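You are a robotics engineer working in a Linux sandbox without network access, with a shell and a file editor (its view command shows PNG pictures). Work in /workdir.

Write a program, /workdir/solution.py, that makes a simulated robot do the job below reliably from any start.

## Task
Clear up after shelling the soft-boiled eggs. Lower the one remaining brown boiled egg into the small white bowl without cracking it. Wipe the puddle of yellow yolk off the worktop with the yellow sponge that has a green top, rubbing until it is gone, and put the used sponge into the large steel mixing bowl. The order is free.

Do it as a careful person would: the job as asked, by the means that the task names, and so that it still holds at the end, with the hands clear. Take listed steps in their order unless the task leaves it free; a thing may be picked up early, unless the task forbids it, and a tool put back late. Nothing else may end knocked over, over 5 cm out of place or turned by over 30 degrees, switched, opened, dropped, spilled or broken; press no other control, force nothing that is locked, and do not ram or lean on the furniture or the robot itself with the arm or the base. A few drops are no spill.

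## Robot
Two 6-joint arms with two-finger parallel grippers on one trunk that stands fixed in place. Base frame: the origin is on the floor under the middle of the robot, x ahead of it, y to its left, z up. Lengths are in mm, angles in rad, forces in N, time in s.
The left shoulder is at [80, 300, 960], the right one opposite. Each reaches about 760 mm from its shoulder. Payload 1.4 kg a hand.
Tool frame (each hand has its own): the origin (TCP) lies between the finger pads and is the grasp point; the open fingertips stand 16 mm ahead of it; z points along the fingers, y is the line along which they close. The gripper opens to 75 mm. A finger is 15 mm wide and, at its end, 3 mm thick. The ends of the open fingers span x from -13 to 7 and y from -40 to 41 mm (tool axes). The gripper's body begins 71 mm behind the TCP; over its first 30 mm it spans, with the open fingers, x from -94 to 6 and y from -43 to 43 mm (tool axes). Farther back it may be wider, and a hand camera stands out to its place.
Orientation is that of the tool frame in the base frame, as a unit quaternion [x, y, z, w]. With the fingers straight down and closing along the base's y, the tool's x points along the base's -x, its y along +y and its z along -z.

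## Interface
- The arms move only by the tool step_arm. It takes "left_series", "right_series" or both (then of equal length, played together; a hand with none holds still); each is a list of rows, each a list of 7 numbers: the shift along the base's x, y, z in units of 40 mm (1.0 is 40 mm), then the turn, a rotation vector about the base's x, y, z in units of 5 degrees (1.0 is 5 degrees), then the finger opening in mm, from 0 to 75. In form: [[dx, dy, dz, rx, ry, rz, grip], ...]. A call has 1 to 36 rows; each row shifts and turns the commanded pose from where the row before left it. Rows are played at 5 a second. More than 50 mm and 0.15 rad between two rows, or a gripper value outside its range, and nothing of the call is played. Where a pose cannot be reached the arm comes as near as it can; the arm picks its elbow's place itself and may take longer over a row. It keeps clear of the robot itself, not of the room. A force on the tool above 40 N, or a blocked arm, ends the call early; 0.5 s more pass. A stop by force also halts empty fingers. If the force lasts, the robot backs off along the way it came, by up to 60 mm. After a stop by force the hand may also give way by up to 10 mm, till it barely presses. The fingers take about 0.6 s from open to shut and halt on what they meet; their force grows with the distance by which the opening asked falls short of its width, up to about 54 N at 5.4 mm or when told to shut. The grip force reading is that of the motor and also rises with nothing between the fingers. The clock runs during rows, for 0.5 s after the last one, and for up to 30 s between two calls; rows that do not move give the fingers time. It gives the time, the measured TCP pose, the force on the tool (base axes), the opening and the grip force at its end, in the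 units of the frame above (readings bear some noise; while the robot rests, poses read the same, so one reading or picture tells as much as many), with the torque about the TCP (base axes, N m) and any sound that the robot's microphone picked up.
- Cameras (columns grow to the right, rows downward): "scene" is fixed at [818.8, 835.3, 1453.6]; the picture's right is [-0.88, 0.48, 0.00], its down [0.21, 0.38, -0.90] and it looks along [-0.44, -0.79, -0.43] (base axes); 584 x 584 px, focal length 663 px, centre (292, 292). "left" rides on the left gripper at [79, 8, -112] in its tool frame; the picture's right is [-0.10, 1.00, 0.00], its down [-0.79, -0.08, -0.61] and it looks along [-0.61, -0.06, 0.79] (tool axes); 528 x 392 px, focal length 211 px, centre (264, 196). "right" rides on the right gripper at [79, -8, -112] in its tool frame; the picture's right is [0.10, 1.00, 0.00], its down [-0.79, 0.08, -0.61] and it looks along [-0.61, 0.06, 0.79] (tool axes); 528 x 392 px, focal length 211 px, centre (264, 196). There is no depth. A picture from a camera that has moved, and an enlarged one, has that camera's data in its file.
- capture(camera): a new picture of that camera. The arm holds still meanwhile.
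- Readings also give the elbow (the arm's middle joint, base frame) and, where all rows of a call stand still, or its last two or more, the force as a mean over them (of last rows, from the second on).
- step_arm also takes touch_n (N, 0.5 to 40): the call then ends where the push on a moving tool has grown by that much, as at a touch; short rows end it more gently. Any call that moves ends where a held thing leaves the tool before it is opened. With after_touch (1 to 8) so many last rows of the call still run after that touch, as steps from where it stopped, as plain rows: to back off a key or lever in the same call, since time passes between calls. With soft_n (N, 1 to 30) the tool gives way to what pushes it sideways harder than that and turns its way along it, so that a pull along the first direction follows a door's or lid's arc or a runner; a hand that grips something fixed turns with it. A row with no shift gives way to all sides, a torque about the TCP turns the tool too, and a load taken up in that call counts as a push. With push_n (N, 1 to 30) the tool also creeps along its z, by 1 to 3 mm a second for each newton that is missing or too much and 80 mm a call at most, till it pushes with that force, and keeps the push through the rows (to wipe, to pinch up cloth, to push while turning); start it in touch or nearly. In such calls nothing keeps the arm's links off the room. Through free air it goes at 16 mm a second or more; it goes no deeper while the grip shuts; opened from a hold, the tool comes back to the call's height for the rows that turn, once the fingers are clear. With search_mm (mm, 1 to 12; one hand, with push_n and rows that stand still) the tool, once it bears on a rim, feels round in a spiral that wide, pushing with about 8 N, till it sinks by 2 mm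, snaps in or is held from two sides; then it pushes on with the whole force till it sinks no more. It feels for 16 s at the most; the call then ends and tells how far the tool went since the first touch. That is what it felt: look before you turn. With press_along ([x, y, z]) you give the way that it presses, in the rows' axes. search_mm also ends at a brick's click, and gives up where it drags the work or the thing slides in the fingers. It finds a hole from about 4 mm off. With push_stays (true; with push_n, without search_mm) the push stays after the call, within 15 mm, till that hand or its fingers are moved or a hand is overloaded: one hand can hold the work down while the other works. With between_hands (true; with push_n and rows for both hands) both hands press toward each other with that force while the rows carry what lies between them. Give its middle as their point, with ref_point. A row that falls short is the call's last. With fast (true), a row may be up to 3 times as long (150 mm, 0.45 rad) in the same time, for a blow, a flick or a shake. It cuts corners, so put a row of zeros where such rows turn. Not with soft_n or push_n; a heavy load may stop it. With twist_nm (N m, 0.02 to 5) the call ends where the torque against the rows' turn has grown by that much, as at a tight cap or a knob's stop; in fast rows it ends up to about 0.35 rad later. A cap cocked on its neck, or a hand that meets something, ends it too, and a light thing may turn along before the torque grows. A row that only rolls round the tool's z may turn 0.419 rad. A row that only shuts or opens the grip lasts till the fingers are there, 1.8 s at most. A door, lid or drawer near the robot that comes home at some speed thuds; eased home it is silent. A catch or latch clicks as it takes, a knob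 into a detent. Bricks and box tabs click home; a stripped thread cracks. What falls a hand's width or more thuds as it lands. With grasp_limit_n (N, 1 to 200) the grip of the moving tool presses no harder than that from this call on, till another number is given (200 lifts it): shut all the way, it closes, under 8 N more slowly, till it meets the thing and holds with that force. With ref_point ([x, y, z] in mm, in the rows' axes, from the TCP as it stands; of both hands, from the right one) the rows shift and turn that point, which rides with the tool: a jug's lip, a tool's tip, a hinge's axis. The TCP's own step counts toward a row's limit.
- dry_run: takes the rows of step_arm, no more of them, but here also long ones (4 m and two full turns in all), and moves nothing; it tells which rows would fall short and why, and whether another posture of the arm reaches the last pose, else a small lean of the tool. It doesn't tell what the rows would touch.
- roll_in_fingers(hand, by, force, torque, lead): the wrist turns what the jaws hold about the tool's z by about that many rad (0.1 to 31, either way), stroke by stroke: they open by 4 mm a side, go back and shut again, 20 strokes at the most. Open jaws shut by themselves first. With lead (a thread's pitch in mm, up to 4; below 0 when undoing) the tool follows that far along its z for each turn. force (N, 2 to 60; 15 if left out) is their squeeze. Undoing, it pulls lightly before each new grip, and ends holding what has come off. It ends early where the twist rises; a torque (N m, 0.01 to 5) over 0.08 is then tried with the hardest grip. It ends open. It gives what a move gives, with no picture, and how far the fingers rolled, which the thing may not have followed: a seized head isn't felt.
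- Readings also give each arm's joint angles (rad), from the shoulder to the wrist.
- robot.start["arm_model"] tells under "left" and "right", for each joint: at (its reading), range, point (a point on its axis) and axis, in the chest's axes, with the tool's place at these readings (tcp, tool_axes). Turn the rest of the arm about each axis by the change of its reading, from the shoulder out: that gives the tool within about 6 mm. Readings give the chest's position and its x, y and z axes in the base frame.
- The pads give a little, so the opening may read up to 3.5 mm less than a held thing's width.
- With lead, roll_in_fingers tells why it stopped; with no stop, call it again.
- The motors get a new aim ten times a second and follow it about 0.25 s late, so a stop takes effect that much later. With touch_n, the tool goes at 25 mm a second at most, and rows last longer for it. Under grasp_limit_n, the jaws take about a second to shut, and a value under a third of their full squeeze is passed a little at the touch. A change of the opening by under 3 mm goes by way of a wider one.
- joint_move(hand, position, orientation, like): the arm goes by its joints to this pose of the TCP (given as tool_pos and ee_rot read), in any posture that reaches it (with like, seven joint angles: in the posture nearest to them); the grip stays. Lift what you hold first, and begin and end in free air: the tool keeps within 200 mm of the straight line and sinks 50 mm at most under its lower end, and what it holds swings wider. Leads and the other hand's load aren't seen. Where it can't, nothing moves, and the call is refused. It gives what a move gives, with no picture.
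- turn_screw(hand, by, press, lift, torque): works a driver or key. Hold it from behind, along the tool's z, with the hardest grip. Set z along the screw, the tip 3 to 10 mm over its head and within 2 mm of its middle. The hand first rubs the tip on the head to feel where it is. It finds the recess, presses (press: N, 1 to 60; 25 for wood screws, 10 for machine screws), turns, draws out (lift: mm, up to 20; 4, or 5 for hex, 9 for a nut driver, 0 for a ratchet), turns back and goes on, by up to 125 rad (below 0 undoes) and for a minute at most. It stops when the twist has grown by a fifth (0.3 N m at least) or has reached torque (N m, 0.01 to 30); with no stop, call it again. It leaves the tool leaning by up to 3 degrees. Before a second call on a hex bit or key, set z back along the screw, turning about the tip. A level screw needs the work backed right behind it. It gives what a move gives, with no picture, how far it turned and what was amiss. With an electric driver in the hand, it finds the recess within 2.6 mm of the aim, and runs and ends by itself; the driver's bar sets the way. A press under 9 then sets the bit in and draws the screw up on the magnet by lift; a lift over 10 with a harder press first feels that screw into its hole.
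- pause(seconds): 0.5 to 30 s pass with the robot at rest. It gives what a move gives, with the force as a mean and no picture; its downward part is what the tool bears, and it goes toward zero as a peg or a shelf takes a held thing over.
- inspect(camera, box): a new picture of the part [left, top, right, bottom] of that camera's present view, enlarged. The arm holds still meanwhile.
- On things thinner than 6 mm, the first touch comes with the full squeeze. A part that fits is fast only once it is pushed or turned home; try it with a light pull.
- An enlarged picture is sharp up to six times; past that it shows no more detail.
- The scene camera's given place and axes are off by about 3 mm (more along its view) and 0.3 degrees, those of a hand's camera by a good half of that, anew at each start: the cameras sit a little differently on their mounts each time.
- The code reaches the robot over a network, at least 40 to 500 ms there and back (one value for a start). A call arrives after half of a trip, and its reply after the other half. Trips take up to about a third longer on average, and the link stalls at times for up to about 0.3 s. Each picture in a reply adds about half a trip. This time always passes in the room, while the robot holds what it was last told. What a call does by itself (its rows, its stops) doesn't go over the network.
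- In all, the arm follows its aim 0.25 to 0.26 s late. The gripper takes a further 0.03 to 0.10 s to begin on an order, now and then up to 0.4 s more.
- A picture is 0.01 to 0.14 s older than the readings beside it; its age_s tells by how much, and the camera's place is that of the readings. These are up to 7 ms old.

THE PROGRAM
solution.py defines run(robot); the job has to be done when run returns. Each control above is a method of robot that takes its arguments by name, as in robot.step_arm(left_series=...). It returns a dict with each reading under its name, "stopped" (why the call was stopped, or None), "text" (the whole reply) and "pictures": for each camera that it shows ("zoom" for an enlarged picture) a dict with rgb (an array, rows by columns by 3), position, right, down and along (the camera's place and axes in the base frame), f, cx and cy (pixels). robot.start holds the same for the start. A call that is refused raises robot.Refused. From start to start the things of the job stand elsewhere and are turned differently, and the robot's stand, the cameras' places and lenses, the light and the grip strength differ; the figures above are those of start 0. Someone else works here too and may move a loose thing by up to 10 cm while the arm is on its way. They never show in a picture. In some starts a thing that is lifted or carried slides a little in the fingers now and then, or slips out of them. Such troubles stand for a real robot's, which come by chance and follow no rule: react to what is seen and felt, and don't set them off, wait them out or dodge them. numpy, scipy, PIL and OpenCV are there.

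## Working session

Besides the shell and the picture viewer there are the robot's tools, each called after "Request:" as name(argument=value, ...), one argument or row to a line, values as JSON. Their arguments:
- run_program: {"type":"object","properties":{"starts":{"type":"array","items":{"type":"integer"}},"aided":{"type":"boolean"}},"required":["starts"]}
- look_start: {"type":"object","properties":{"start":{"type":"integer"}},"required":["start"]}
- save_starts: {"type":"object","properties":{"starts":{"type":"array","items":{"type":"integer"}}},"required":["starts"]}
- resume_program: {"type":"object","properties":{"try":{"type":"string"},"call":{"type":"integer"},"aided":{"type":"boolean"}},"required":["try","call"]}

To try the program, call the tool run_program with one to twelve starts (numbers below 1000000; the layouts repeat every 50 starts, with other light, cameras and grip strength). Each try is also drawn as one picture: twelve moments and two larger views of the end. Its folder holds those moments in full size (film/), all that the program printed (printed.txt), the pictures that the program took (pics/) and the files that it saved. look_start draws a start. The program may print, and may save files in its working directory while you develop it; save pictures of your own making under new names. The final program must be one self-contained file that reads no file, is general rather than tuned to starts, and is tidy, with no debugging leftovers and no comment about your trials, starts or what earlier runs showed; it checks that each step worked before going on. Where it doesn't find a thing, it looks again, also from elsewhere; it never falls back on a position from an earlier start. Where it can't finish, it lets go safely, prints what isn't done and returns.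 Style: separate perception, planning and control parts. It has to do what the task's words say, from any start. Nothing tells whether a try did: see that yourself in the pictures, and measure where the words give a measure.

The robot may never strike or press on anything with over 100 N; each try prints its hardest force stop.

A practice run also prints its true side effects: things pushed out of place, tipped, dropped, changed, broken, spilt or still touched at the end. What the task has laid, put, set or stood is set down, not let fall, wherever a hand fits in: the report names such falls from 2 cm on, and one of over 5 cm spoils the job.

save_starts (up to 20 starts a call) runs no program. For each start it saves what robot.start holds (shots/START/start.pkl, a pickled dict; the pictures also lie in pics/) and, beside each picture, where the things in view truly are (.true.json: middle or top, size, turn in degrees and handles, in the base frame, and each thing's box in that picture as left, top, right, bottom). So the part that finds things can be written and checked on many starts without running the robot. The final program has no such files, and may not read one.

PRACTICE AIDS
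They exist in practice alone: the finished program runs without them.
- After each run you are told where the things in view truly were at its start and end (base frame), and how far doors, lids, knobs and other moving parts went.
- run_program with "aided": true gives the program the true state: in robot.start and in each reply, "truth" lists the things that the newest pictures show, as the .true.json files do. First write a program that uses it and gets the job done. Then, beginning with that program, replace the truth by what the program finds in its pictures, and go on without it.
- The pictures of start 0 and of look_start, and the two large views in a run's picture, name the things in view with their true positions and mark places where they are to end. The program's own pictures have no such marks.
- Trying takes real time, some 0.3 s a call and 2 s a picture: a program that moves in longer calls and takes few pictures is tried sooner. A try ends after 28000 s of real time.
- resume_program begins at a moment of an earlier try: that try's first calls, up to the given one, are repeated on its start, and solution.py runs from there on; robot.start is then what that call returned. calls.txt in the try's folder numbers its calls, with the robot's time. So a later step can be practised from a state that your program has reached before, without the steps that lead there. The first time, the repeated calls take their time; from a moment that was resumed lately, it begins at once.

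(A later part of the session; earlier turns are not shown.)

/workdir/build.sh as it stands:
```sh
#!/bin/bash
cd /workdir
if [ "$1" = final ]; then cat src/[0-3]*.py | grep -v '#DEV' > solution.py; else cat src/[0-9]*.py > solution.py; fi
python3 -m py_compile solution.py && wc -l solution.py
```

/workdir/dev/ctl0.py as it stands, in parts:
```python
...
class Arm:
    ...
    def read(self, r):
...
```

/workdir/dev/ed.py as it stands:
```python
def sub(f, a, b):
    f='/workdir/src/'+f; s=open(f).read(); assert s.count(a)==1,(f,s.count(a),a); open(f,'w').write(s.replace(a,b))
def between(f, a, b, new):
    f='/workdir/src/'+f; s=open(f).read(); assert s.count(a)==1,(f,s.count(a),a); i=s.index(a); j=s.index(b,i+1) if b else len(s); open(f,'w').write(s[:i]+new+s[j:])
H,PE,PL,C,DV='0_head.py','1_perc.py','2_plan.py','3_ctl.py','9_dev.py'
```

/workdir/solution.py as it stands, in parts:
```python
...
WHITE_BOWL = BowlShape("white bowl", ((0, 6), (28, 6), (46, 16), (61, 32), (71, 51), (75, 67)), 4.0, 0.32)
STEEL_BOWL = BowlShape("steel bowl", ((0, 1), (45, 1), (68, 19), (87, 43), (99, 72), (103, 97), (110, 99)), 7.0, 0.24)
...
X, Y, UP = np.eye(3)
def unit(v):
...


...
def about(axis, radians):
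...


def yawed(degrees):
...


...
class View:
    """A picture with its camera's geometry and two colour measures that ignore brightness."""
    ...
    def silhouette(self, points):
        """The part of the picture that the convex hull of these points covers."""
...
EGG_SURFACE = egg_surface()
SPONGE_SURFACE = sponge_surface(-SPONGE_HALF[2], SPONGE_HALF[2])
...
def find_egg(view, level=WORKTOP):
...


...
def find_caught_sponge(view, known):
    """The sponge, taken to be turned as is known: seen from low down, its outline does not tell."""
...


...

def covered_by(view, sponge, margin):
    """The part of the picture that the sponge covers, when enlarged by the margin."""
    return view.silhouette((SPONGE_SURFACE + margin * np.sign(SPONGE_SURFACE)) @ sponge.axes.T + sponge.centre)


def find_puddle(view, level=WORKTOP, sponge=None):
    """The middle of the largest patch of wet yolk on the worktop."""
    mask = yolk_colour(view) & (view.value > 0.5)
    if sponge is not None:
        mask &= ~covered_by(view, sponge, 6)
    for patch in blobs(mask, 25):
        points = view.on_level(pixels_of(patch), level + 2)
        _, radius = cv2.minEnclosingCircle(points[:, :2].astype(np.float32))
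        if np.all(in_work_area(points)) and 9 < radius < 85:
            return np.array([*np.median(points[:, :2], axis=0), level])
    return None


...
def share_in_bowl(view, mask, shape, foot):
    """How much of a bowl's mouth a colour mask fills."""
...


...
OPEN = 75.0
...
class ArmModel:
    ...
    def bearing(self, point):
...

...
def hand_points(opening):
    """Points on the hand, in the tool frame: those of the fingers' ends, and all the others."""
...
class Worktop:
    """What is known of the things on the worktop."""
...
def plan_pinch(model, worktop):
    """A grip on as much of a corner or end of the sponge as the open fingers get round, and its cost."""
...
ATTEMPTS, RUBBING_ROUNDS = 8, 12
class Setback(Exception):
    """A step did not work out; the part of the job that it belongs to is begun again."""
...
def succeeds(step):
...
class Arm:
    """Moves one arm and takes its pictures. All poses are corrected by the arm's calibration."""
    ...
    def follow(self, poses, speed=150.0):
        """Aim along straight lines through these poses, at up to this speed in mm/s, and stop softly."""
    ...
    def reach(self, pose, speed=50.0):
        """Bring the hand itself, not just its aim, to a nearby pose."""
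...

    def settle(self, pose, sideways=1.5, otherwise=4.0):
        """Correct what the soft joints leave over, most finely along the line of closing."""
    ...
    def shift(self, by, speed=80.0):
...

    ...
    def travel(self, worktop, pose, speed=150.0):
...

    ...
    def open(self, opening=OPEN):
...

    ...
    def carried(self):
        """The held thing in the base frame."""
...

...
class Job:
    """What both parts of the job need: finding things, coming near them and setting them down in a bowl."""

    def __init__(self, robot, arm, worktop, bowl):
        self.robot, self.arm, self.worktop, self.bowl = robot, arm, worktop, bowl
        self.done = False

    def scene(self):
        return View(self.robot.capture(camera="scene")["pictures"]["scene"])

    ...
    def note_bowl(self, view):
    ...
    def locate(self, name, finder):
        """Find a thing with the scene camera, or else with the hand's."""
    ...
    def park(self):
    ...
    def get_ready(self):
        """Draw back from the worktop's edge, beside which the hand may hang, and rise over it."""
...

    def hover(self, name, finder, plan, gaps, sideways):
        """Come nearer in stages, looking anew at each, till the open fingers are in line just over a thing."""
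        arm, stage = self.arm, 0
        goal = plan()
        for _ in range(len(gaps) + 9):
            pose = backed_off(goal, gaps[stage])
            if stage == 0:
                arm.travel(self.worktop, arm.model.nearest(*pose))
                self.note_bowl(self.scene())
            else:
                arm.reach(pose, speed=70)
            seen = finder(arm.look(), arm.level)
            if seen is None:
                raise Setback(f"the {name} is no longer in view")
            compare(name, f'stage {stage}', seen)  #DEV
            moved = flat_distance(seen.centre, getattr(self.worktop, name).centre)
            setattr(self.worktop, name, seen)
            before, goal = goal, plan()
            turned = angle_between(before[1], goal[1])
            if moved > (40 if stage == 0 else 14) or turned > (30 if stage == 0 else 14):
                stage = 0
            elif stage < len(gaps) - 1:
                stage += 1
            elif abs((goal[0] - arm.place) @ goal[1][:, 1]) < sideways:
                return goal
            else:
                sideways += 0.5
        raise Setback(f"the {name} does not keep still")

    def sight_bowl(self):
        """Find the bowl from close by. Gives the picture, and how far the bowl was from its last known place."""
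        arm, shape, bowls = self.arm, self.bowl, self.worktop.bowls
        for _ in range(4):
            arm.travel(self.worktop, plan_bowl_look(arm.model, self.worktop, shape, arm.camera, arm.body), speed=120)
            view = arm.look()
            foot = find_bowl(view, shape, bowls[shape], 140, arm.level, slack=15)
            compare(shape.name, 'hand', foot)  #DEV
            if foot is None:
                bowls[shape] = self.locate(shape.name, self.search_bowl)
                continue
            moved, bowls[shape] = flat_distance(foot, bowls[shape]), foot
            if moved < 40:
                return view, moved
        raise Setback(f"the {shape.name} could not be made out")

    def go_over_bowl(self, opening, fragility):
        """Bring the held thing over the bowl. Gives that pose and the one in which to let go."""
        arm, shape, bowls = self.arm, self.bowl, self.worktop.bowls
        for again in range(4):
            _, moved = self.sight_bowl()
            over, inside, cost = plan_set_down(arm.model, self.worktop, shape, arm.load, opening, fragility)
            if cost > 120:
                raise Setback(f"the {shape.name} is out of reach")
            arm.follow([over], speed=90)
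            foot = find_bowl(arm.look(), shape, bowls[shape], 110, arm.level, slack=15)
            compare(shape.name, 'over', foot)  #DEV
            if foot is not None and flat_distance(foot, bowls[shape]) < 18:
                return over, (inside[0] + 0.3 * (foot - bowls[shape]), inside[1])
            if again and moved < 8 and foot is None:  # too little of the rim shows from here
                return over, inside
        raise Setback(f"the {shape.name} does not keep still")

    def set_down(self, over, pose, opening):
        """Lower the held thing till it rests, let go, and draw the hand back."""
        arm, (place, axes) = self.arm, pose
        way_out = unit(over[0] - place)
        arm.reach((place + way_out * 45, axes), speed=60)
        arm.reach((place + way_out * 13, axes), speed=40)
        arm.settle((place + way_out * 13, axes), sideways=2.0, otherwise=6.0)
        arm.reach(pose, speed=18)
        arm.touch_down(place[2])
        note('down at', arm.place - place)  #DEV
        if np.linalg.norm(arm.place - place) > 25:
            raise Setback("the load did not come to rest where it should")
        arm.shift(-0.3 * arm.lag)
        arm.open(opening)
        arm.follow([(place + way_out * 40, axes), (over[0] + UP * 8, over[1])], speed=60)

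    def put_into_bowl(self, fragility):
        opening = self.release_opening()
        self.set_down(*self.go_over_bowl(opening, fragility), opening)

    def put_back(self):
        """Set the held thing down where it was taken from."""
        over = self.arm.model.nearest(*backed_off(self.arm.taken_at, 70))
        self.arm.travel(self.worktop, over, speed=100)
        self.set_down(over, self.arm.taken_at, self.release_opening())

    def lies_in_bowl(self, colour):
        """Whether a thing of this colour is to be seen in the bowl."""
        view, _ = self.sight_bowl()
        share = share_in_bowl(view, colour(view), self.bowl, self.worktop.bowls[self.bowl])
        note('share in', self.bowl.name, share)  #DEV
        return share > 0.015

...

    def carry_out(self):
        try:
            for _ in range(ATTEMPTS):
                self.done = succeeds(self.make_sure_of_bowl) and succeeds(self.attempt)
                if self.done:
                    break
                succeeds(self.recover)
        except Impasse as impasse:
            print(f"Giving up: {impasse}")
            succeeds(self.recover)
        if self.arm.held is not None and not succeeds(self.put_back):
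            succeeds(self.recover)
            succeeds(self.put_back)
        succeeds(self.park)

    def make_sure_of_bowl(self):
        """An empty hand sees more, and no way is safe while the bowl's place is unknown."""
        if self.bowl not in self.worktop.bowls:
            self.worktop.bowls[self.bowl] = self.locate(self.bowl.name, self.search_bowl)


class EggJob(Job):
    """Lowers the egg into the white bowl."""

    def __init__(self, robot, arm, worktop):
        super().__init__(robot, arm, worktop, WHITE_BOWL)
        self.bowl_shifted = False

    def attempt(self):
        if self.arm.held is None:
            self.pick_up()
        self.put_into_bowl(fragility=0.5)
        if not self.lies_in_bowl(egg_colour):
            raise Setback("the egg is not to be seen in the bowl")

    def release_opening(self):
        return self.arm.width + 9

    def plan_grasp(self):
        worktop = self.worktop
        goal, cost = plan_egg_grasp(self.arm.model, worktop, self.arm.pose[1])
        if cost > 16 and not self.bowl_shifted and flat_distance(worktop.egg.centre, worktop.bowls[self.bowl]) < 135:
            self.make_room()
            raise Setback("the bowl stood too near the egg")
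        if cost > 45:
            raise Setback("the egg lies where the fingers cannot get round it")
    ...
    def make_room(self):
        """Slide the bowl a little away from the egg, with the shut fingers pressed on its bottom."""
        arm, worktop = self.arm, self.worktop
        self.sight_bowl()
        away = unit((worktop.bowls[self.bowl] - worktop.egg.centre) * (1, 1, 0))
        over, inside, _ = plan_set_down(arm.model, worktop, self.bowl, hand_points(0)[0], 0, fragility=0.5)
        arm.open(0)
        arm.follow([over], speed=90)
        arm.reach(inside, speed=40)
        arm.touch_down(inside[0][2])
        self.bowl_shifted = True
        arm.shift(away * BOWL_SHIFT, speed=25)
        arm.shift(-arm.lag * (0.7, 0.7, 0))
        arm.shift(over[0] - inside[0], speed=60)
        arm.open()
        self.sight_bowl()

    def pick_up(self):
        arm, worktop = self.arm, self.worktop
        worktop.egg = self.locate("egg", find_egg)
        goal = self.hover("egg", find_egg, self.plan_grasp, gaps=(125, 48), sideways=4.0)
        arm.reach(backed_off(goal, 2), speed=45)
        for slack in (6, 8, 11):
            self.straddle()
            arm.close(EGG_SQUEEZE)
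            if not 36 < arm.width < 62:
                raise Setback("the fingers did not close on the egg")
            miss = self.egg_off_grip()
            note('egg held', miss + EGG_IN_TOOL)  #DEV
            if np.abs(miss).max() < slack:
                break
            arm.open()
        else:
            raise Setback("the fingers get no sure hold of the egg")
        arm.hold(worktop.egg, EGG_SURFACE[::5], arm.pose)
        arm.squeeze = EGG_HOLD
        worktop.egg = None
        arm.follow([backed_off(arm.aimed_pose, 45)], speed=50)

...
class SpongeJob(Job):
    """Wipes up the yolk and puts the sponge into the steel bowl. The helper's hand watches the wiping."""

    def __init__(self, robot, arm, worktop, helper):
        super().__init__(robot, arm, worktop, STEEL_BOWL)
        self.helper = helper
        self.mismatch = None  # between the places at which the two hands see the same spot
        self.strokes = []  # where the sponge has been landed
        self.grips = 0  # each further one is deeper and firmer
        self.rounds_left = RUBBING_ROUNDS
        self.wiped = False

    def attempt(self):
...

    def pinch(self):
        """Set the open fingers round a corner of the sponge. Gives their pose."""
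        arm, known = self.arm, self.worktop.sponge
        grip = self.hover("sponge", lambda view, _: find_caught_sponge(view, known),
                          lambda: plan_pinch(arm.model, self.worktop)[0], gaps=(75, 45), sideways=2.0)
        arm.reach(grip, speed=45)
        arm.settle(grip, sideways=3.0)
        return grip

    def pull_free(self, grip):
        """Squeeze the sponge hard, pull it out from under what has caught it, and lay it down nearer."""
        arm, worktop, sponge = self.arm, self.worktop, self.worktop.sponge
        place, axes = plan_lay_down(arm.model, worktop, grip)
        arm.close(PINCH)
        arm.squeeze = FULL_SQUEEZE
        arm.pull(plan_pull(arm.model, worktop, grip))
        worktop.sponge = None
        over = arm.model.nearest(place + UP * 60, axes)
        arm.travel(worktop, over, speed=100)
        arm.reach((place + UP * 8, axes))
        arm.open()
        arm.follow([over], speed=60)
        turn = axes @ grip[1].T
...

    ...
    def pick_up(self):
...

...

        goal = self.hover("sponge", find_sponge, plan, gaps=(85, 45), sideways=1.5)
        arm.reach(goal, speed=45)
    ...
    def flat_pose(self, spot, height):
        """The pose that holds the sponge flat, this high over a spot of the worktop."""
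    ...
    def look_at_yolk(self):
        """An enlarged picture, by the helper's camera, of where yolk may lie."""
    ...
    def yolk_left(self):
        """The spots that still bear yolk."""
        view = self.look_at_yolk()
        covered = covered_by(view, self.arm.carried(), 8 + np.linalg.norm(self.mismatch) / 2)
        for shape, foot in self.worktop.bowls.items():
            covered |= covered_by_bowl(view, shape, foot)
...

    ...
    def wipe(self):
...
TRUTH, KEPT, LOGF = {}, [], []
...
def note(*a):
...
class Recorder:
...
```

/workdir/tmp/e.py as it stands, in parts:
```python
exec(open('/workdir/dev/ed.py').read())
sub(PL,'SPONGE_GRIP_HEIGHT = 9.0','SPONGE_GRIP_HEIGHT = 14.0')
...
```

```bash
cd /workdir && python3 - <<'E'
exec(open('dev/ed.py').read())
between(C,'    def pinch(self):','    def pull_free','''    def pinch(self):
        """Push the open fingers round a corner of the sponge, low down so that they do not ride on it."""
        arm, known = self.arm, self.worktop.sponge
        place, axes = self.hover(lambda view, _: find_caught_sponge(view, known),
                                 lambda: plan_pinch(arm.model, self.worktop)[0], gaps=(75, 45), sideways=2.0)
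        ahead = unit(axes[:, 2] * (1, 1, 0))
        before = (place - ahead * 16 - UP * 8, axes)
        arm.reach(before, speed=45)
        arm.settle(before, sideways=3.0)
        arm.shift(ahead * 22, speed=25)
        return arm.pose

''')
between(C,'''    def __init__(self, robot, arm, worktop, bowl):''','    def scene(self)','''    name = bowl = colour = None  # the thing, the bowl that it belongs in, and its colour mask
    fragility = 0.0

    def __init__(self, robot, arm, worktop):
        self.robot, self.arm, self.worktop = robot, arm, worktop
        self.done = False

    def pick_up(self):
        raise NotImplementedError

    def release_opening(self):
        raise NotImplementedError

    def use(self):
        """Do what is to be done with the thing before it goes into the bowl."""

''')
s=open('src/'+C).read()
i=s.index('    def hover(self'); j=s.index('    def sight_bowl')
h=s[i:j].replace('def hover(self, name, finder,','def hover(self, finder,').replace('arm, stage = self.arm, 0','arm, name, stage = self.arm, self.name, 0').replace('just over a thing','just over the thing')
s=s[:i]+h+s[j:]
s=s.replace('self.hover("egg", find_egg','self.hover(find_egg').replace('self.hover("sponge", find_sponge','self.hover(find_sponge')
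open('src/'+C,'w').write(s)
sub(C,'def go_over_bowl(self, opening, fragility):','def go_over_bowl(self, opening):')
sub(C,'arm.load, opening, fragility)','arm.load, opening, self.fragility)')
between(C,'    def put_into_bowl(','    def put_back','''    def put_into_bowl(self):
        opening = self.release_opening()
        self.set_down(*self.go_over_bowl(opening), opening)

''')
sub(C,'''    def lies_in_bowl(self, colour):
        """Whether a thing of this colour is to be seen in the bowl."""''','''    def lies_in_bowl(self):
        """Whether the thing's colour is to be seen in the bowl."""''')
sub(C,'share_in_bowl(view, colour(view)','share_in_bowl(view, self.colour(view)')
between(C,'    def carry_out(self):','''                if self.done:''','''    def attempt(self):
        if self.bowl not in self.worktop.bowls:  # no way is safe while its place is unknown
            self.worktop.bowls[self.bowl] = self.locate(self.bowl.name, self.search_bowl)
        if self.arm.held is None:
            if self.arm.taken_at is not None and self.lies_in_bowl():
                return
            self.pick_up()
        self.use()
        self.put_into_bowl()
        if not self.lies_in_bowl():
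            raise Setback(f"the {self.name} is not to be seen in the {self.bowl.name}")

    def carry_out(self):
        try:
            for _ in range(ATTEMPTS):
                self.done = succeeds(self.attempt)
''')
between(C,'''
    def make_sure_of_bowl(self):''','''    def release_opening(self):
        return self.arm.width + 9''','''

class EggJob(Job):
    """Lowers the egg into the white bowl."""

    name, bowl, colour, fragility = "egg", WHITE_BOWL, staticmethod(egg_colour), 0.5

    def __init__(self, robot, arm, worktop):
        super().__init__(robot, arm, worktop)
        self.bowl_shifted = False

''')
sub(C,'hand_points(0)[0], 0, fragility=0.5)','hand_points(0)[0], 0, self.fragility)')
sub(C,'''    def __init__(self, robot, arm, worktop, helper):
        super().__init__(robot, arm, worktop, STEEL_BOWL)''','''    name, bowl, colour, fragility = "sponge", STEEL_BOWL, staticmethod(green_colour), 0.15

    def __init__(self, robot, arm, worktop, helper):
        super().__init__(robot, arm, worktop)''')
between(C,'''    def attempt(self):
        if self.arm.held is None:
            self.pick_up()
        if self.rounds_left''','''    def release_opening(self):
        return OPEN - 1''','''    def use(self):
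        if self.rounds_left and not self.wiped:
            try:
                self.wipe()
            finally:
                succeeds(self.helper.park)

''')
E
./build.sh; cat > dev/force_exp.py <<'E'
_run = run
def run(robot):
    import zlib
    rec = Recorder(robot); worktop = Worktop()
    e = TRUTH['boiled egg']['centre']; mode = {(460, 87): 'side', (510, 137): 'side2', (460, 187): 'back'}[(e[0], e[1])]
    egg = EggJob(rec, Arm(rec, "left"), worktop); job = SpongeJob(rec, Arm(rec, "right"), worktop, helper=egg); arm = job.arm
    view = View(robot.start["pictures"]["scene"]); worktop.egg = find_egg(view)
    for j in (egg, job): j.note_bowl(view); j.get_ready()
    if mode == 'back':
        def fail(self, opening):
            self.sight_bowl(); raise Setback('forced')
        Job.go_over_bowl = fail; globals()['ATTEMPTS'] = 2; job.rounds_left = 0
        egg.carry_out(); job.carry_out(); return
    job.pick_up()
    spot = worktop.yolk + np.array([45, -115, 0]); place, axes = job.flat_pose(spot, 70); c = place + axes @ arm.held.centre
    R = about(yawed(arm.model.bearing(worktop.yolk))[:, 0], np.radians(72 if mode == 'side' else -72))
    arm.travel(worktop, (place, axes)); arm.follow([(c + R @ (place - c), R @ axes)]); arm.shift(-UP * 32); arm.open(); arm.shift(UP * 90); arm.taken_at = None
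    job.park(); job.carry_out(); note('RESULT', job.wiped, job.done)
E
cat dev/force_exp.py >> solution.py
```

```text
1777 solution.py
```

Request:
run_program(
  starts=[32,36,28],
  aided=true,
)

```text
start 32: the program ran to its end; ended at 325 s after 122 calls; force stops 0; side effects: none; picture: runs/032_start32/film.png
truly, at the start (base frame, mm): boiled egg middle [460.0, 87.0, 920.0], turned -70.0 degrees; cereal bowl middle [542.0, 320.0, 934.0], turned -169.0 degrees; sponge middle [492.0, -182.0, 916.0]; steel mixing bowl middle [477.0, -399.0, 950.0], turned 88.0 degrees; back right burner knob middle [669.0, -217.0, 916.0], turned to 0.0 degrees (shut 0.0, open 150.0); front right burner knob middle [669.0, -151.0, 916.0], turned to 0.0 degrees (shut 0.0, open 150.0); top narrow unit drawer middle [690.0, 375.0, 778.0], slid to 0.0 (shut 0.0, open 660.0); middle burner knob middle [669.0, -85.0, 916.0], turned to 0.0 degrees (shut 0.0, open 150.0); top wide unit pan drawer middle [686.0, -185.0, 775.0], slid to 0.0 (shut 0.0, open 660.0); front left burner knob middle [669.0, -19.0, 916.0], turned to 0.0 degrees (shut 0.0, open 150.0); back left burner knob middle [669.0, 47.0, 916.0], turned to 0.0 degrees (shut 0.0, open 150.0)
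truly, at the end (base frame, mm): boiled egg middle [460.0, 87.0, 920.0], turned -70.0 degrees; cereal bowl middle [542.0, 320.0, 934.0], turned -169.0 degrees; sponge middle [458.0, -395.0, 925.0]; steel mixing bowl middle [461.0, -394.0, 950.0], turned 69.0 degrees; back right burner knob middle [669.0, -217.0, 916.0], turned to 0.0 degrees (shut 0.0, open 150.0)
truly, parts that move: back right burner knob turns from 0 (shut) to 150 (open) degrees: 0 at the start, 0 to 0 on the way, 0 at the end; front right burner knob turns from 0 (shut) to 150 (open) degrees: 0 at the start, 0 to 0 on the way, 0 at the end; top narrow unit drawer slides from 0 (shut) to 660 (open) mm: 0 at the start, 0 to 0 on the way, 0 at the end; middle burner knob turns from 0 (shut) to 150 (open) degrees: 0 at the start, 0 to 0 on the way, 0 at the end; top wide unit pan drawer slides from 0 (shut) to 660 (open) mm: 0 at the start, 0 to 0 on the way, 0 at the end; front left burner knob turns from 0 (shut) to 150 (open) degrees: 0 at the start, 0 to 0 on the way, 0 at the end; back left burner knob turns from 0 (shut) to 150 (open) degrees: 0 at the start, 0 to 0 on the way, 0 at the end
RESULT True True

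start 36: the program ran to its end; ended at 934 s after 312 calls; force stops 0; side effects: none; picture: runs/032_start36/film.png
truly, at the start (base frame, mm): boiled egg middle [510.0, 137.0, 920.0], turned -70.0 degrees; cereal bowl middle [547.0, 371.0, 934.0], turned 40.0 degrees; sponge middle [611.0, -115.0, 916.0]; steel mixing bowl middle [508.0, -342.0, 950.0], turned 96.0 degrees; back right burner knob middle [719.0, -167.0, 916.0], turned to 0.0 degrees (shut 0.0, open 150.0)
truly, at the end (base frame, mm): boiled egg middle [510.0, 137.0, 920.0], turned -69.0 degrees; cereal bowl middle [547.0, 371.0, 934.0], turned 40.0 degrees; sponge middle [505.0, -345.0, 925.0]; steel mixing bowl middle [508.0, -342.0, 950.0], turned 96.0 degrees
truly, parts that move: back right burner knob turns from 0 (shut) to 150 (open) degrees: 0 at the start, 0 to 0 on the way, 0 at the end; front right burner knob turns from 0 (shut) to 150 (open) degrees: 0 at the start, 0 to 0 on the way, 0 at the end; middle burner knob turns from 0 (shut) to 150 (open) degrees: 0 at the start, 0 to 0 on the way, 0 at the end; front left burner knob turns from 0 (shut) to 150 (open) degrees: 0 at the start, 0 to 0 on the way, 0 at the end; back left burner knob turns from 0 (shut) to 150 (open) degrees: 0 at the start, 0 to 0 on the way, 0 at the end; top wide unit pan drawer slides from 0 (shut) to 660 (open) mm: 0 at the start, 0 to 0 on the way, 0 at the end
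RESULT False True

start 28: the program ran to its end; ended at 126 s after 82 calls; force stops 0; side effects: sponge was laid on the spill, not wiped over it; picture: runs/032_start28/film.png
truly, at the start (base frame, mm): boiled egg middle [460.0, 187.0, 920.0], turned -70.0 degrees; cereal bowl middle [512.0, 402.0, 934.0], turned -160.0 degrees; sponge middle [498.0, -76.0, 916.0]; steel mixing bowl middle [518.0, -327.0, 950.0], turned 83.0 degrees; back left burner knob middle [669.0, 147.0, 916.0], turned to 0.0 degrees (shut 0.0, open 150.0); back right burner knob middle [669.0, -117.0, 916.0], turned to 0.0 degrees (shut 0.0, open 150.0); front left burner knob middle [669.0, 81.0, 916.0], turned to 0.0 degrees (shut 0.0, open 150.0); top narrow unit drawer middle [690.0, 475.0, 778.0], slid to 0.0 (shut 0.0, open 660.0); front right burner knob middle [669.0, -51.0, 916.0], turned to 0.0 degrees (shut 0.0, open 150.0); top wide unit pan drawer middle [686.0, -85.0, 775.0], slid to 0.0 (shut 0.0, open 660.0)
truly, at the end (base frame, mm): boiled egg middle [461.0, 187.0, 920.0], turned -66.0 degrees; cereal bowl middle [512.0, 402.0, 934.0], turned -160.0 degrees; sponge middle [501.0, -73.0, 916.0]; steel mixing bowl middle [518.0, -327.0, 950.0], turned 83.0 degrees
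truly, parts that move: back left burner knob turns from 0 (shut) to 150 (open) degrees: 0 at the start, 0 to 0 on the way, 0 at the end; back right burner knob turns from 0 (shut) to 150 (open) degrees: 0 at the start, 0 to 0 on the way, 0 at the end; front left burner knob turns from 0 (shut) to 150 (open) degrees: 0 at the start, 0 to 0 on the way, 0 at the end; top narrow unit drawer slides from 0 (shut) to 660 (open) mm: 0 at the start, 0 to 0 on the way, 0 at the end; front right burner knob turns from 0 (shut) to 150 (open) degrees: 0 at the start, 0 to 0 on the way, 0 at the end; top wide unit pan drawer slides from 0 (shut) to 660 (open) mm: 0 at the start, 0 to 0 on the way, 0 at the end; middle burner knob turns from 0 (shut) to 150 (open) degrees: 0 at the start, 0 to 0 on the way, 0 at the end
Setback: forced
Setback: forced
Setback: forced
Setback: forced
```

```bash
cd /workdir && for s in 32 36; do echo == $s; grep -E "MOVED|topple|^nudge|smears|mismatch|see sponge|open<run|close<pick" runs/032_start$s/log.txt | cut -c1-140 | grep -v "<topple" | head -42; done; v=$(grep "view.*look_at_yolk" runs/032_start36/log.txt | awk 'NR%2==0{print $2}' | sed -n '2,7p;13,14p' | paste -sd,); python3 vm.py m.png 4 360 032_36:$v
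```

```text
== 32
  see sponge locate [ 494.5 -190.9  914.4] 27 err [ 2.5 -8.9 -1.6] 2
  see sponge sight [ 493.1 -181.9  916.3] 25 err [1.1 0.1 0.3] -1
  see sponge stage 0 [ 493.3 -182.1  915.4] 25 err [ 1.3 -0.1 -0.6] 0
  see sponge stage 1 [ 492.9 -181.1  914.8] 25 err [ 0.9  0.9 -1.2] 0
  see sponge stage 1 [ 492.6 -180.1  914.7] 25 err [ 0.6  1.9 -1.3] 0
38 r wait<close<pick_up 2 [ 491.7 -181.6  932.2] h25 t29 lag [-1  1 -5] F3 w40.0 5.3 | [ 493 -181  917] y25 933.0 tool [ 6  0 14] 
39 r wait<close<pick_up 2 [ 491.8 -181.8  932.2] h25 t29 lag [-1  1 -5] F2 w40.0 5.1 | [ 493 -181  917] y25 933.0 tool [ 6  0 14] 
MOVED steel mixing bowl [477.0, -399.0, 950.0] [471.0, -394.0, 953.0]
MOVED steel mixing bowl [471.0, -394.0, 953.0] [461.0, -376.0, 962.0]
52 r wait<open<run 2 [ 551.6 -208.3  951. ] h60 t73 lag [  0  -1 -27] F8 w75.0 0.0 | [ 545 -155  916] y38 932.0 tool [22 -5 60] 
MOVED steel mixing bowl [461.0, -376.0, 962.0] [461.0, -394.0, 950.0]
  see sponge locate [ 549.  -161.2  915.1] 42 err [ 4.  -6.2 -0.9] 4
  see sponge sight [ 545.6 -153.2  914.8] 38 err [ 0.6  1.8 -1.2] 0
  see sponge stage 0 [ 545.8 -155.3  915. ] 38 err [ 0.8 -0.3 -1. ] 0
  see sponge stage 1 [ 545.6 -155.1  914.7] 38 err [ 0.6 -0.1 -1.3] 0
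  see sponge stage 1 [ 545.4 -154.3  915. ] 38 err [ 0.4  0.7 -1. ] 0
86 r wait<close<pick_up 2 [ 543.1 -156.1  926.1] h38 t28 lag [ 0  0 -2] F4 w44.2 5.9 | [ 546 -154  917] y38 933.0 tool [ 1  0 10] 
87 r wait<close<pick_up 2 [ 543.  -156.   926.2] h38 t28 lag [ 0  0 -2] F5 w44.2 6.5 | [ 546 -154  917] y38 933.0 tool [ 1  0 10] 
mismatch [453.6 -85.2 900. ] [  5.6 -12.4   0. ]
smears 3193 seen 1.00
smears 143 seen 1.00
smears 24 seen 1.00
smears 0 seen 1.00
== 36
  see sponge locate [ 604. -135.  912.] -24 err [ -7. -20.  -4.] 3
  see sponge sight [ 619.9 -117.3  908.9] 155 err [ 8.9 -2.3 -7.1] 2
  see sponge stage 0 [ 617.9 -118.3  914.9] -25 err [ 6.9 -3.3 -1.1] 1
  see sponge stage 1 [ 618.7 -120.9  913.4] 155 err [ 7.7 -5.9 -2.6] 1
  see sponge stage 1 [ 618.7 -120.4  913.3] 155 err [ 7.7 -5.4 -2.7] 1
37 r wait<close<pick_up 2 [ 617.4 -118.8  930.4] h-25 t51 lag [-2 -2 -5] F2 w34.3 6.3 | [ 612 -115  917] y-27 934.0 tool [15  1  3] 
38 r wait<close<pick_up 2 [ 617.5 -118.8  930.6] h-25 t51 lag [-2 -2 -5] F2 w34.3 5.0 | [ 612 -115  917] y-26 935.0 tool [15  1  3] 
51 r wait<open<run 2 [ 536.5 -131.9  962.1] h30 t79 lag [-1  0 -5] F2 w74.9 0.1 | [ 563 -173  916] y39 932.0 tool [47 28 39] 
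  see sponge locate [ 554.5 -187.6  915.4] 43 err [ -8.5 -14.6  -0.6] 4
  see sponge sight [ 568.6 -174.9  912.1] 38 err [ 5.6 -1.9 -3.9] -1
nudge 2.73 (np.float64(35.0), np.float64(0.0)) -15.00 [-0. 40.  0.] -15.00
  see sponge sight [ 576.6 -135.8  912.7] 23 err [ 6.6 -3.8 -3.3] -1
  see sponge stage 0 [ 576.7 -134.4  911.6] 24 err [ 6.7 -2.4 -4.4] 0
  see sponge stage 1 [ 576.4 -133.9  910.5] 24 err [ 6.4 -1.9 -5.5] 0
100 r wait<close<pick_up 2 [ 573.6 -136.5  922.2] h24 t32 lag [ 1  0 -5] F4 w46.0 5.8 | [ 571 -134  917] y24 934.0 tool [4 3 4] 
101 r wait<close<pick_up 2 [ 573.6 -136.5  922.2] h24 t32 lag [ 1  0 -5] F4 w46.0 5.5 | [ 571 -134  917] y24 934.0 tool [4 3 4] 
mismatch [496.9  -2.7 900. ] [-4.2 27.2  0. ]
smears 4093 seen 1.00
smears 576 seen 1.00
smears 3261 seen 1.00
smears 3351 seen 1.00
smears 3340 seen 1.00
smears 3355 seen 1.00
smears 3342 seen 1.00
smears 3346 seen 1.00
smears 3338 seen 1.00
smears 3337 seen 1.00
smears 3342 seen 1.00
smears 3344 seen 1.00
smears 3344 seen 1.00
```

View /workdir/m.png

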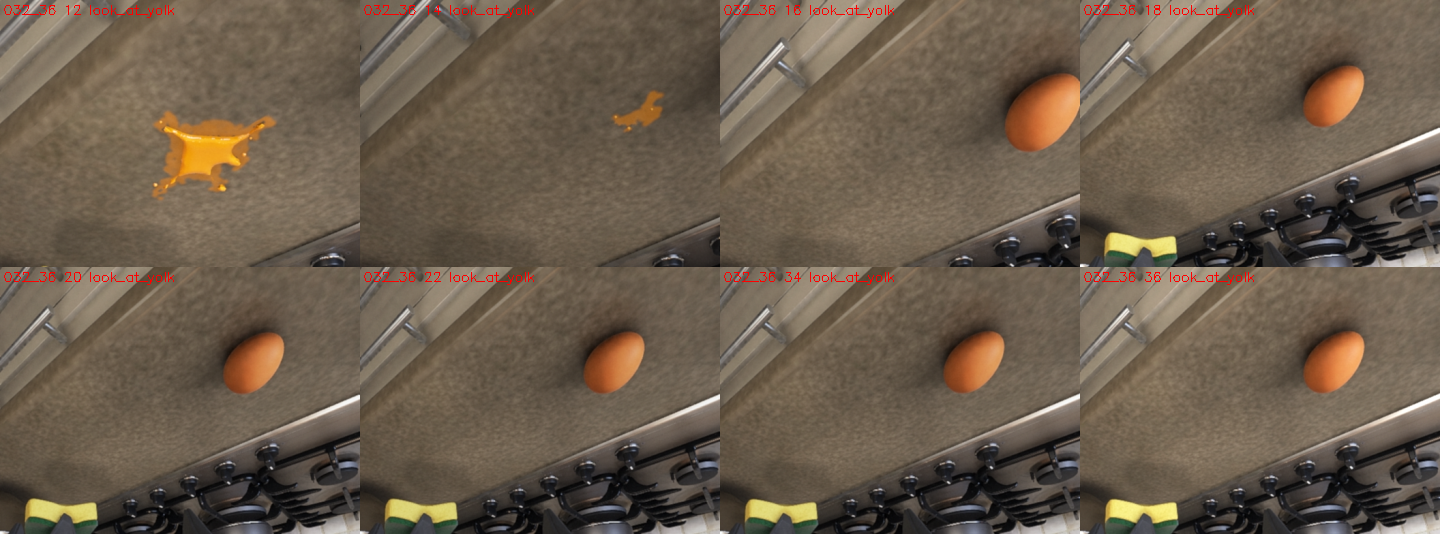

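```bash
cd /workdir && python3 - <<'E'
exec(open('dev/ed.py').read())
between(PE,'def covered_by(view','def find_puddle','''def covered_by(view, thing, margin, surface=SPONGE_SURFACE):
    """The part of the picture that a thing covers, when enlarged by the margin."""
    return view.silhouette((surface + margin * np.sign(surface)) @ thing.axes.T + thing.centre)


''')
sub(C,'''        view = self.look_at_yolk()
        covered = covered_by(view, self.arm.carried(), 8 + np.linalg.norm(self.mismatch) / 2)
''','''        view, margin = self.look_at_yolk(), 8 + np.linalg.norm(self.mismatch) / 2
        covered = covered_by(view, self.arm.carried(), margin)
        if self.worktop.egg is not None:
            covered |= covered_by(view, self.worktop.egg, margin + 15, EGG_SURFACE)
''')
sub(C,'''        arm.shift(-0.3 * arm.lag)
        arm.open(opening)
''','''        arm.shift(-0.3 * arm.lag)
        setattr(self.worktop, self.name, arm.carried())
        arm.open(opening)
''')
s=open('dev/force_exp.py').read()
s=s.replace("(460, 187): 'back'","(460, 187): 'side2'").replace("-72","-92").replace("arm.shift(-UP * 32)","arm.shift(-UP * 52)").replace("[45, -115, 0]","[25, -125, 0]").replace("job.pick_up()\n","job.grips = 2; job.pick_up(); job.grips = 0\n")
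open('dev/force_exp.py','w').write(s)
E
./build.sh; cat dev/force_exp.py >> solution.py
```

```text
1780 solution.py
```

Request:
run_program(
  starts=[28,37],
  aided=true,
)

```text
start 28: the program ran to its end; ended at 464 s after 233 calls; force stops 0; side effects: none; picture: runs/033_start28/film.png
truly, at the start (base frame, mm): boiled egg middle [460.0, 187.0, 920.0], turned -70.0 degrees; cereal bowl middle [512.0, 402.0, 934.0], turned -160.0 degrees; sponge middle [498.0, -76.0, 916.0]; steel mixing bowl middle [518.0, -327.0, 950.0], turned 83.0 degrees; back left burner knob middle [669.0, 147.0, 916.0], turned to 0.0 degrees (shut 0.0, open 150.0); back right burner knob middle [669.0, -117.0, 916.0], turned to 0.0 degrees (shut 0.0, open 150.0); front left burner knob middle [669.0, 81.0, 916.0], turned to 0.0 degrees (shut 0.0, open 150.0); top narrow unit drawer middle [690.0, 475.0, 778.0], slid to 0.0 (shut 0.0, open 660.0); front right burner knob middle [669.0, -51.0, 916.0], turned to 0.0 degrees (shut 0.0, open 150.0); top wide unit pan drawer middle [686.0, -85.0, 775.0], slid to 0.0 (shut 0.0, open 660.0)
truly, at the end (base frame, mm): boiled egg middle [460.0, 187.0, 920.0], turned -70.0 degrees; cereal bowl middle [512.0, 402.0, 934.0], turned -160.0 degrees; sponge middle [514.0, -326.0, 924.0]; steel mixing bowl middle [518.0, -327.0, 950.0], turned 83.0 degrees
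truly, parts that move: back left burner knob turns from 0 (shut) to 150 (open) degrees: 0 at the start, 0 to 0 on the way, 0 at the end; back right burner knob turns from 0 (shut) to 150 (open) degrees: 0 at the start, 0 to 0 on the way, 0 at the end; front left burner knob turns from 0 (shut) to 150 (open) degrees: 0 at the start, 0 to 0 on the way, 0 at the end; top narrow unit drawer slides from 0 (shut) to 660 (open) mm: 0 at the start, 0 to 0 on the way, 0 at the end; front right burner knob turns from 0 (shut) to 150 (open) degrees: 0 at the start, 0 to 0 on the way, 0 at the end; top wide unit pan drawer slides from 0 (shut) to 660 (open) mm: 0 at the start, 0 to 0 on the way, 0 at the end; middle burner knob turns from 0 (shut) to 150 (open) degrees: 0 at the start, 0 to 0 on the way, 0 at the end
Setback: the sponge is no longer in view
Setback: the sponge is no longer in view
Setback: the sponge is no longer in view
Setback: the sponge is no longer in view
Setback: the sponge is no longer in view
Setback: the sponge is not to be seen in the steel bowl
Setback: the sponge is nowhere to be seen
Setback: the sponge is nowhere to be seen
RESULT True False

start 37: the program ran to its end; ended at 345 s after 203 calls; force stops 0; side effects: none; picture: runs/033_start37/film.png
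truly, at the start (base frame, mm): boiled egg middle [460.0, 187.0, 920.0], turned -70.0 degrees; cereal bowl middle [506.0, 347.0, 934.0], turned 105.0 degrees; sponge middle [509.0, -104.0, 916.0]; steel mixing bowl middle [502.0, -398.0, 950.0], turned 90.0 degrees; back left burner knob middle [669.0, 147.0, 916.0], turned to 0.0 degrees (shut 0.0, open 150.0); back right burner knob middle [669.0, -117.0, 916.0], turned to 0.0 degrees (shut 0.0, open 150.0); front left burner knob middle [669.0, 81.0, 916.0], turned to 0.0 degrees (shut 0.0, open 150.0); top narrow unit drawer middle [690.0, 475.0, 778.0], slid to 0.0 (shut 0.0, open 660.0); front right burner knob middle [669.0, -51.0, 916.0], turned to 0.0 degrees (shut 0.0, open 150.0)
truly, at the end (base frame, mm): boiled egg middle [460.0, 187.0, 920.0], turned -70.0 degrees; cereal bowl middle [506.0, 347.0, 934.0], turned 105.0 degrees; sponge middle [499.0, -400.0, 924.0]; steel mixing bowl middle [502.0, -398.0, 950.0], turned 90.0 degrees
truly, parts that move: back left burner knob turns from 0 (shut) to 150 (open) degrees: 0 at the start, 0 to 0 on the way, 0 at the end; back right burner knob turns from 0 (shut) to 150 (open) degrees: 0 at the start, 0 to 0 on the way, 0 at the end; front left burner knob turns from 0 (shut) to 150 (open) degrees: 0 at the start, 0 to 0 on the way, 0 at the end; top narrow unit drawer slides from 0 (shut) to 660 (open) mm: 0 at the start, 0 to 0 on the way, 0 at the end; front right burner knob turns from 0 (shut) to 150 (open) degrees: 0 at the start, 0 to 0 on the way, 0 at the end; middle burner knob turns from 0 (shut) to 150 (open) degrees: 0 at the start, 0 to 0 on the way, 0 at the end; top wide unit pan drawer slides from 0 (shut) to 660 (open) mm: 0 at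 the start, 0 to 0 on the way, 0 at the end
Setback: the sponge is not to be seen in the steel bowl
Setback: the sponge is nowhere to be seen
Setback: the sponge is nowhere to be seen
Setback: the sponge is nowhere to be seen
Setback: the sponge is nowhere to be seen
Setback: the sponge is nowhere to be seen
Setback: the sponge is nowhere to be seen
Setback: the sponge is nowhere to be seen
RESULT True False
```

```bash
cd /workdir && for s in 28 37; do echo == $s; grep -E "MOVED|^topple|^nudge|smears|see sponge|open<run|share|!!|view.*(sponge|hover|sight_bowl)" runs/033_start$s/log.txt | sed 's/offsets.*//; s/  */ /g' | cut -c1-90 | awk '/open<run/{f=1} f' | head -34 | paste - - ; done
```

```text
== 28
46 r wait<open<run 2 [464.4 -73.5 976.4] h-77 t94 lag [ 3 3 -37] F15 w73.7 0.1 | [474 -88 	 see sponge locate [ 501. -163.8 921.2] -4 err [ 30. 15.2 -24.8] -86
 view 6 sight_sponge 	!! Setback: the sponge is no longer in view
 see sponge locate [ 501.4 -166.4 921.2] -4 err [ 30.4 12.6 -24.8] -86	 view 8 sight_sponge 
!! Setback: the sponge is no longer in view	 see sponge locate [ 501.9 -165.7 920.6] -3 err [ 30.9 13.3 -25.4] -85
 view 10 sight_sponge 	!! Setback: the sponge is no longer in view
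 see sponge locate [ 501.9 -166. 921.8] -4 err [ 30.9 13. -24.2] -85	 view 12 sight_sponge 
!! Setback: the sponge is no longer in view	 see sponge locate [ 501.6 -165.6 921.4] -4 err [ 30.6 13.4 -24.6] -86
 view 14 sight_sponge 	!! Setback: the sponge is no longer in view
 see sponge locate [ 502.1 -166.7 921.7] -4 err [ 31.1 12.3 -24.3] -86	 view 16 sight_sponge 
 see sponge sight [ 495.3 -172.9 932.1] -12 err [ 24.3 6.1 -13.9] 86	nudge 7.10 (np.float64(55.0), np.float64(-80.0)) -30.00 [-44. 40. 0.] 0.00
 view 17 sight_sponge 	 see sponge sight [ 435.2 -147.3 918.7] 98 err [2.2 7.7 2.7] -1
nudge 3.37 (np.float64(25.0), np.float64(0.0)) 15.00 [-0. 40. 0.] -60.00	 view 18 sight_sponge 
 see sponge sight [ 434.5 -110.4 920. ] 41 err [0.5 9.6 4. ] 1	 view 19 hover 
 see sponge stage 0 [ 434.8 -110.9 922.4] 41 err [0.8 9.1 6.4] 0	 view 20 hover 
 see sponge stage 1 [ 433.7 -110. 922.4] 41 err [-0.3 10. 6.4] 1	 view 21 hover 
 see sponge stage 1 [ 433.3 -109.7 922.7] 41 err [-0.7 10.3 6.7] 1	 view 22 hover 
 see sponge stage 1 [ 433. -109.6 923.3] 41 err [-1. 10.4 7.3] 1	smears 2816 seen 0.95
== 37
45 r wait<open<run 2 [464.3 -91.3 964.7] h-93 t94 lag [ 2 1 -33] F14 w74.0 0.0 | [ 466 -11	 see sponge locate [ 484.7 -246. 912.7] 109 err [ 3.7 -1. -3.3] 0
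 view 6 sight_sponge 	 see sponge sight [ 485. -247.5 912.4] 109 err [ 4. -2.5 -3.6] -1
 view 7 hover 	 see sponge stage 0 [ 481.2 -246.7 916.6] 109 err [ 0.2 -1.7 0.6] -1
 view 8 hover 	 see sponge stage 1 [ 480.8 -249.1 916. ] 108 err [-0.2 -4.1 0. ] -1
 view 9 hover 	 see sponge stage 1 [ 480.6 -249.3 916.1] 108 err [-0.4 -4.3 0.1] -2
smears 3197 seen 0.98	smears 0 seen 0.95
 view 16 sight_bowl 	 view 18 sight_bowl 
share in steel bowl 0.00	!! Setback: the sponge is not to be seen in the steel bowl
 view 19 sight_bowl 	share in steel bowl 0.00
!! Setback: the sponge is nowhere to be seen	 view 25 sight_bowl 
share in steel bowl 0.00	!! Setback: the sponge is nowhere to be seen
 view 31 sight_bowl 	share in steel bowl 0.00
!! Setback: the sponge is nowhere to be seen	 view 37 sight_bowl 
share in steel bowl 0.00	!! Setback: the sponge is nowhere to be seen
 view 43 sight_bowl 	share in steel bowl 0.00
!! Setback: the sponge is nowhere to be seen	 view 49 sight_bowl 
share in steel bowl 0.00	!! Setback: the sponge is nowhere to be seen
```

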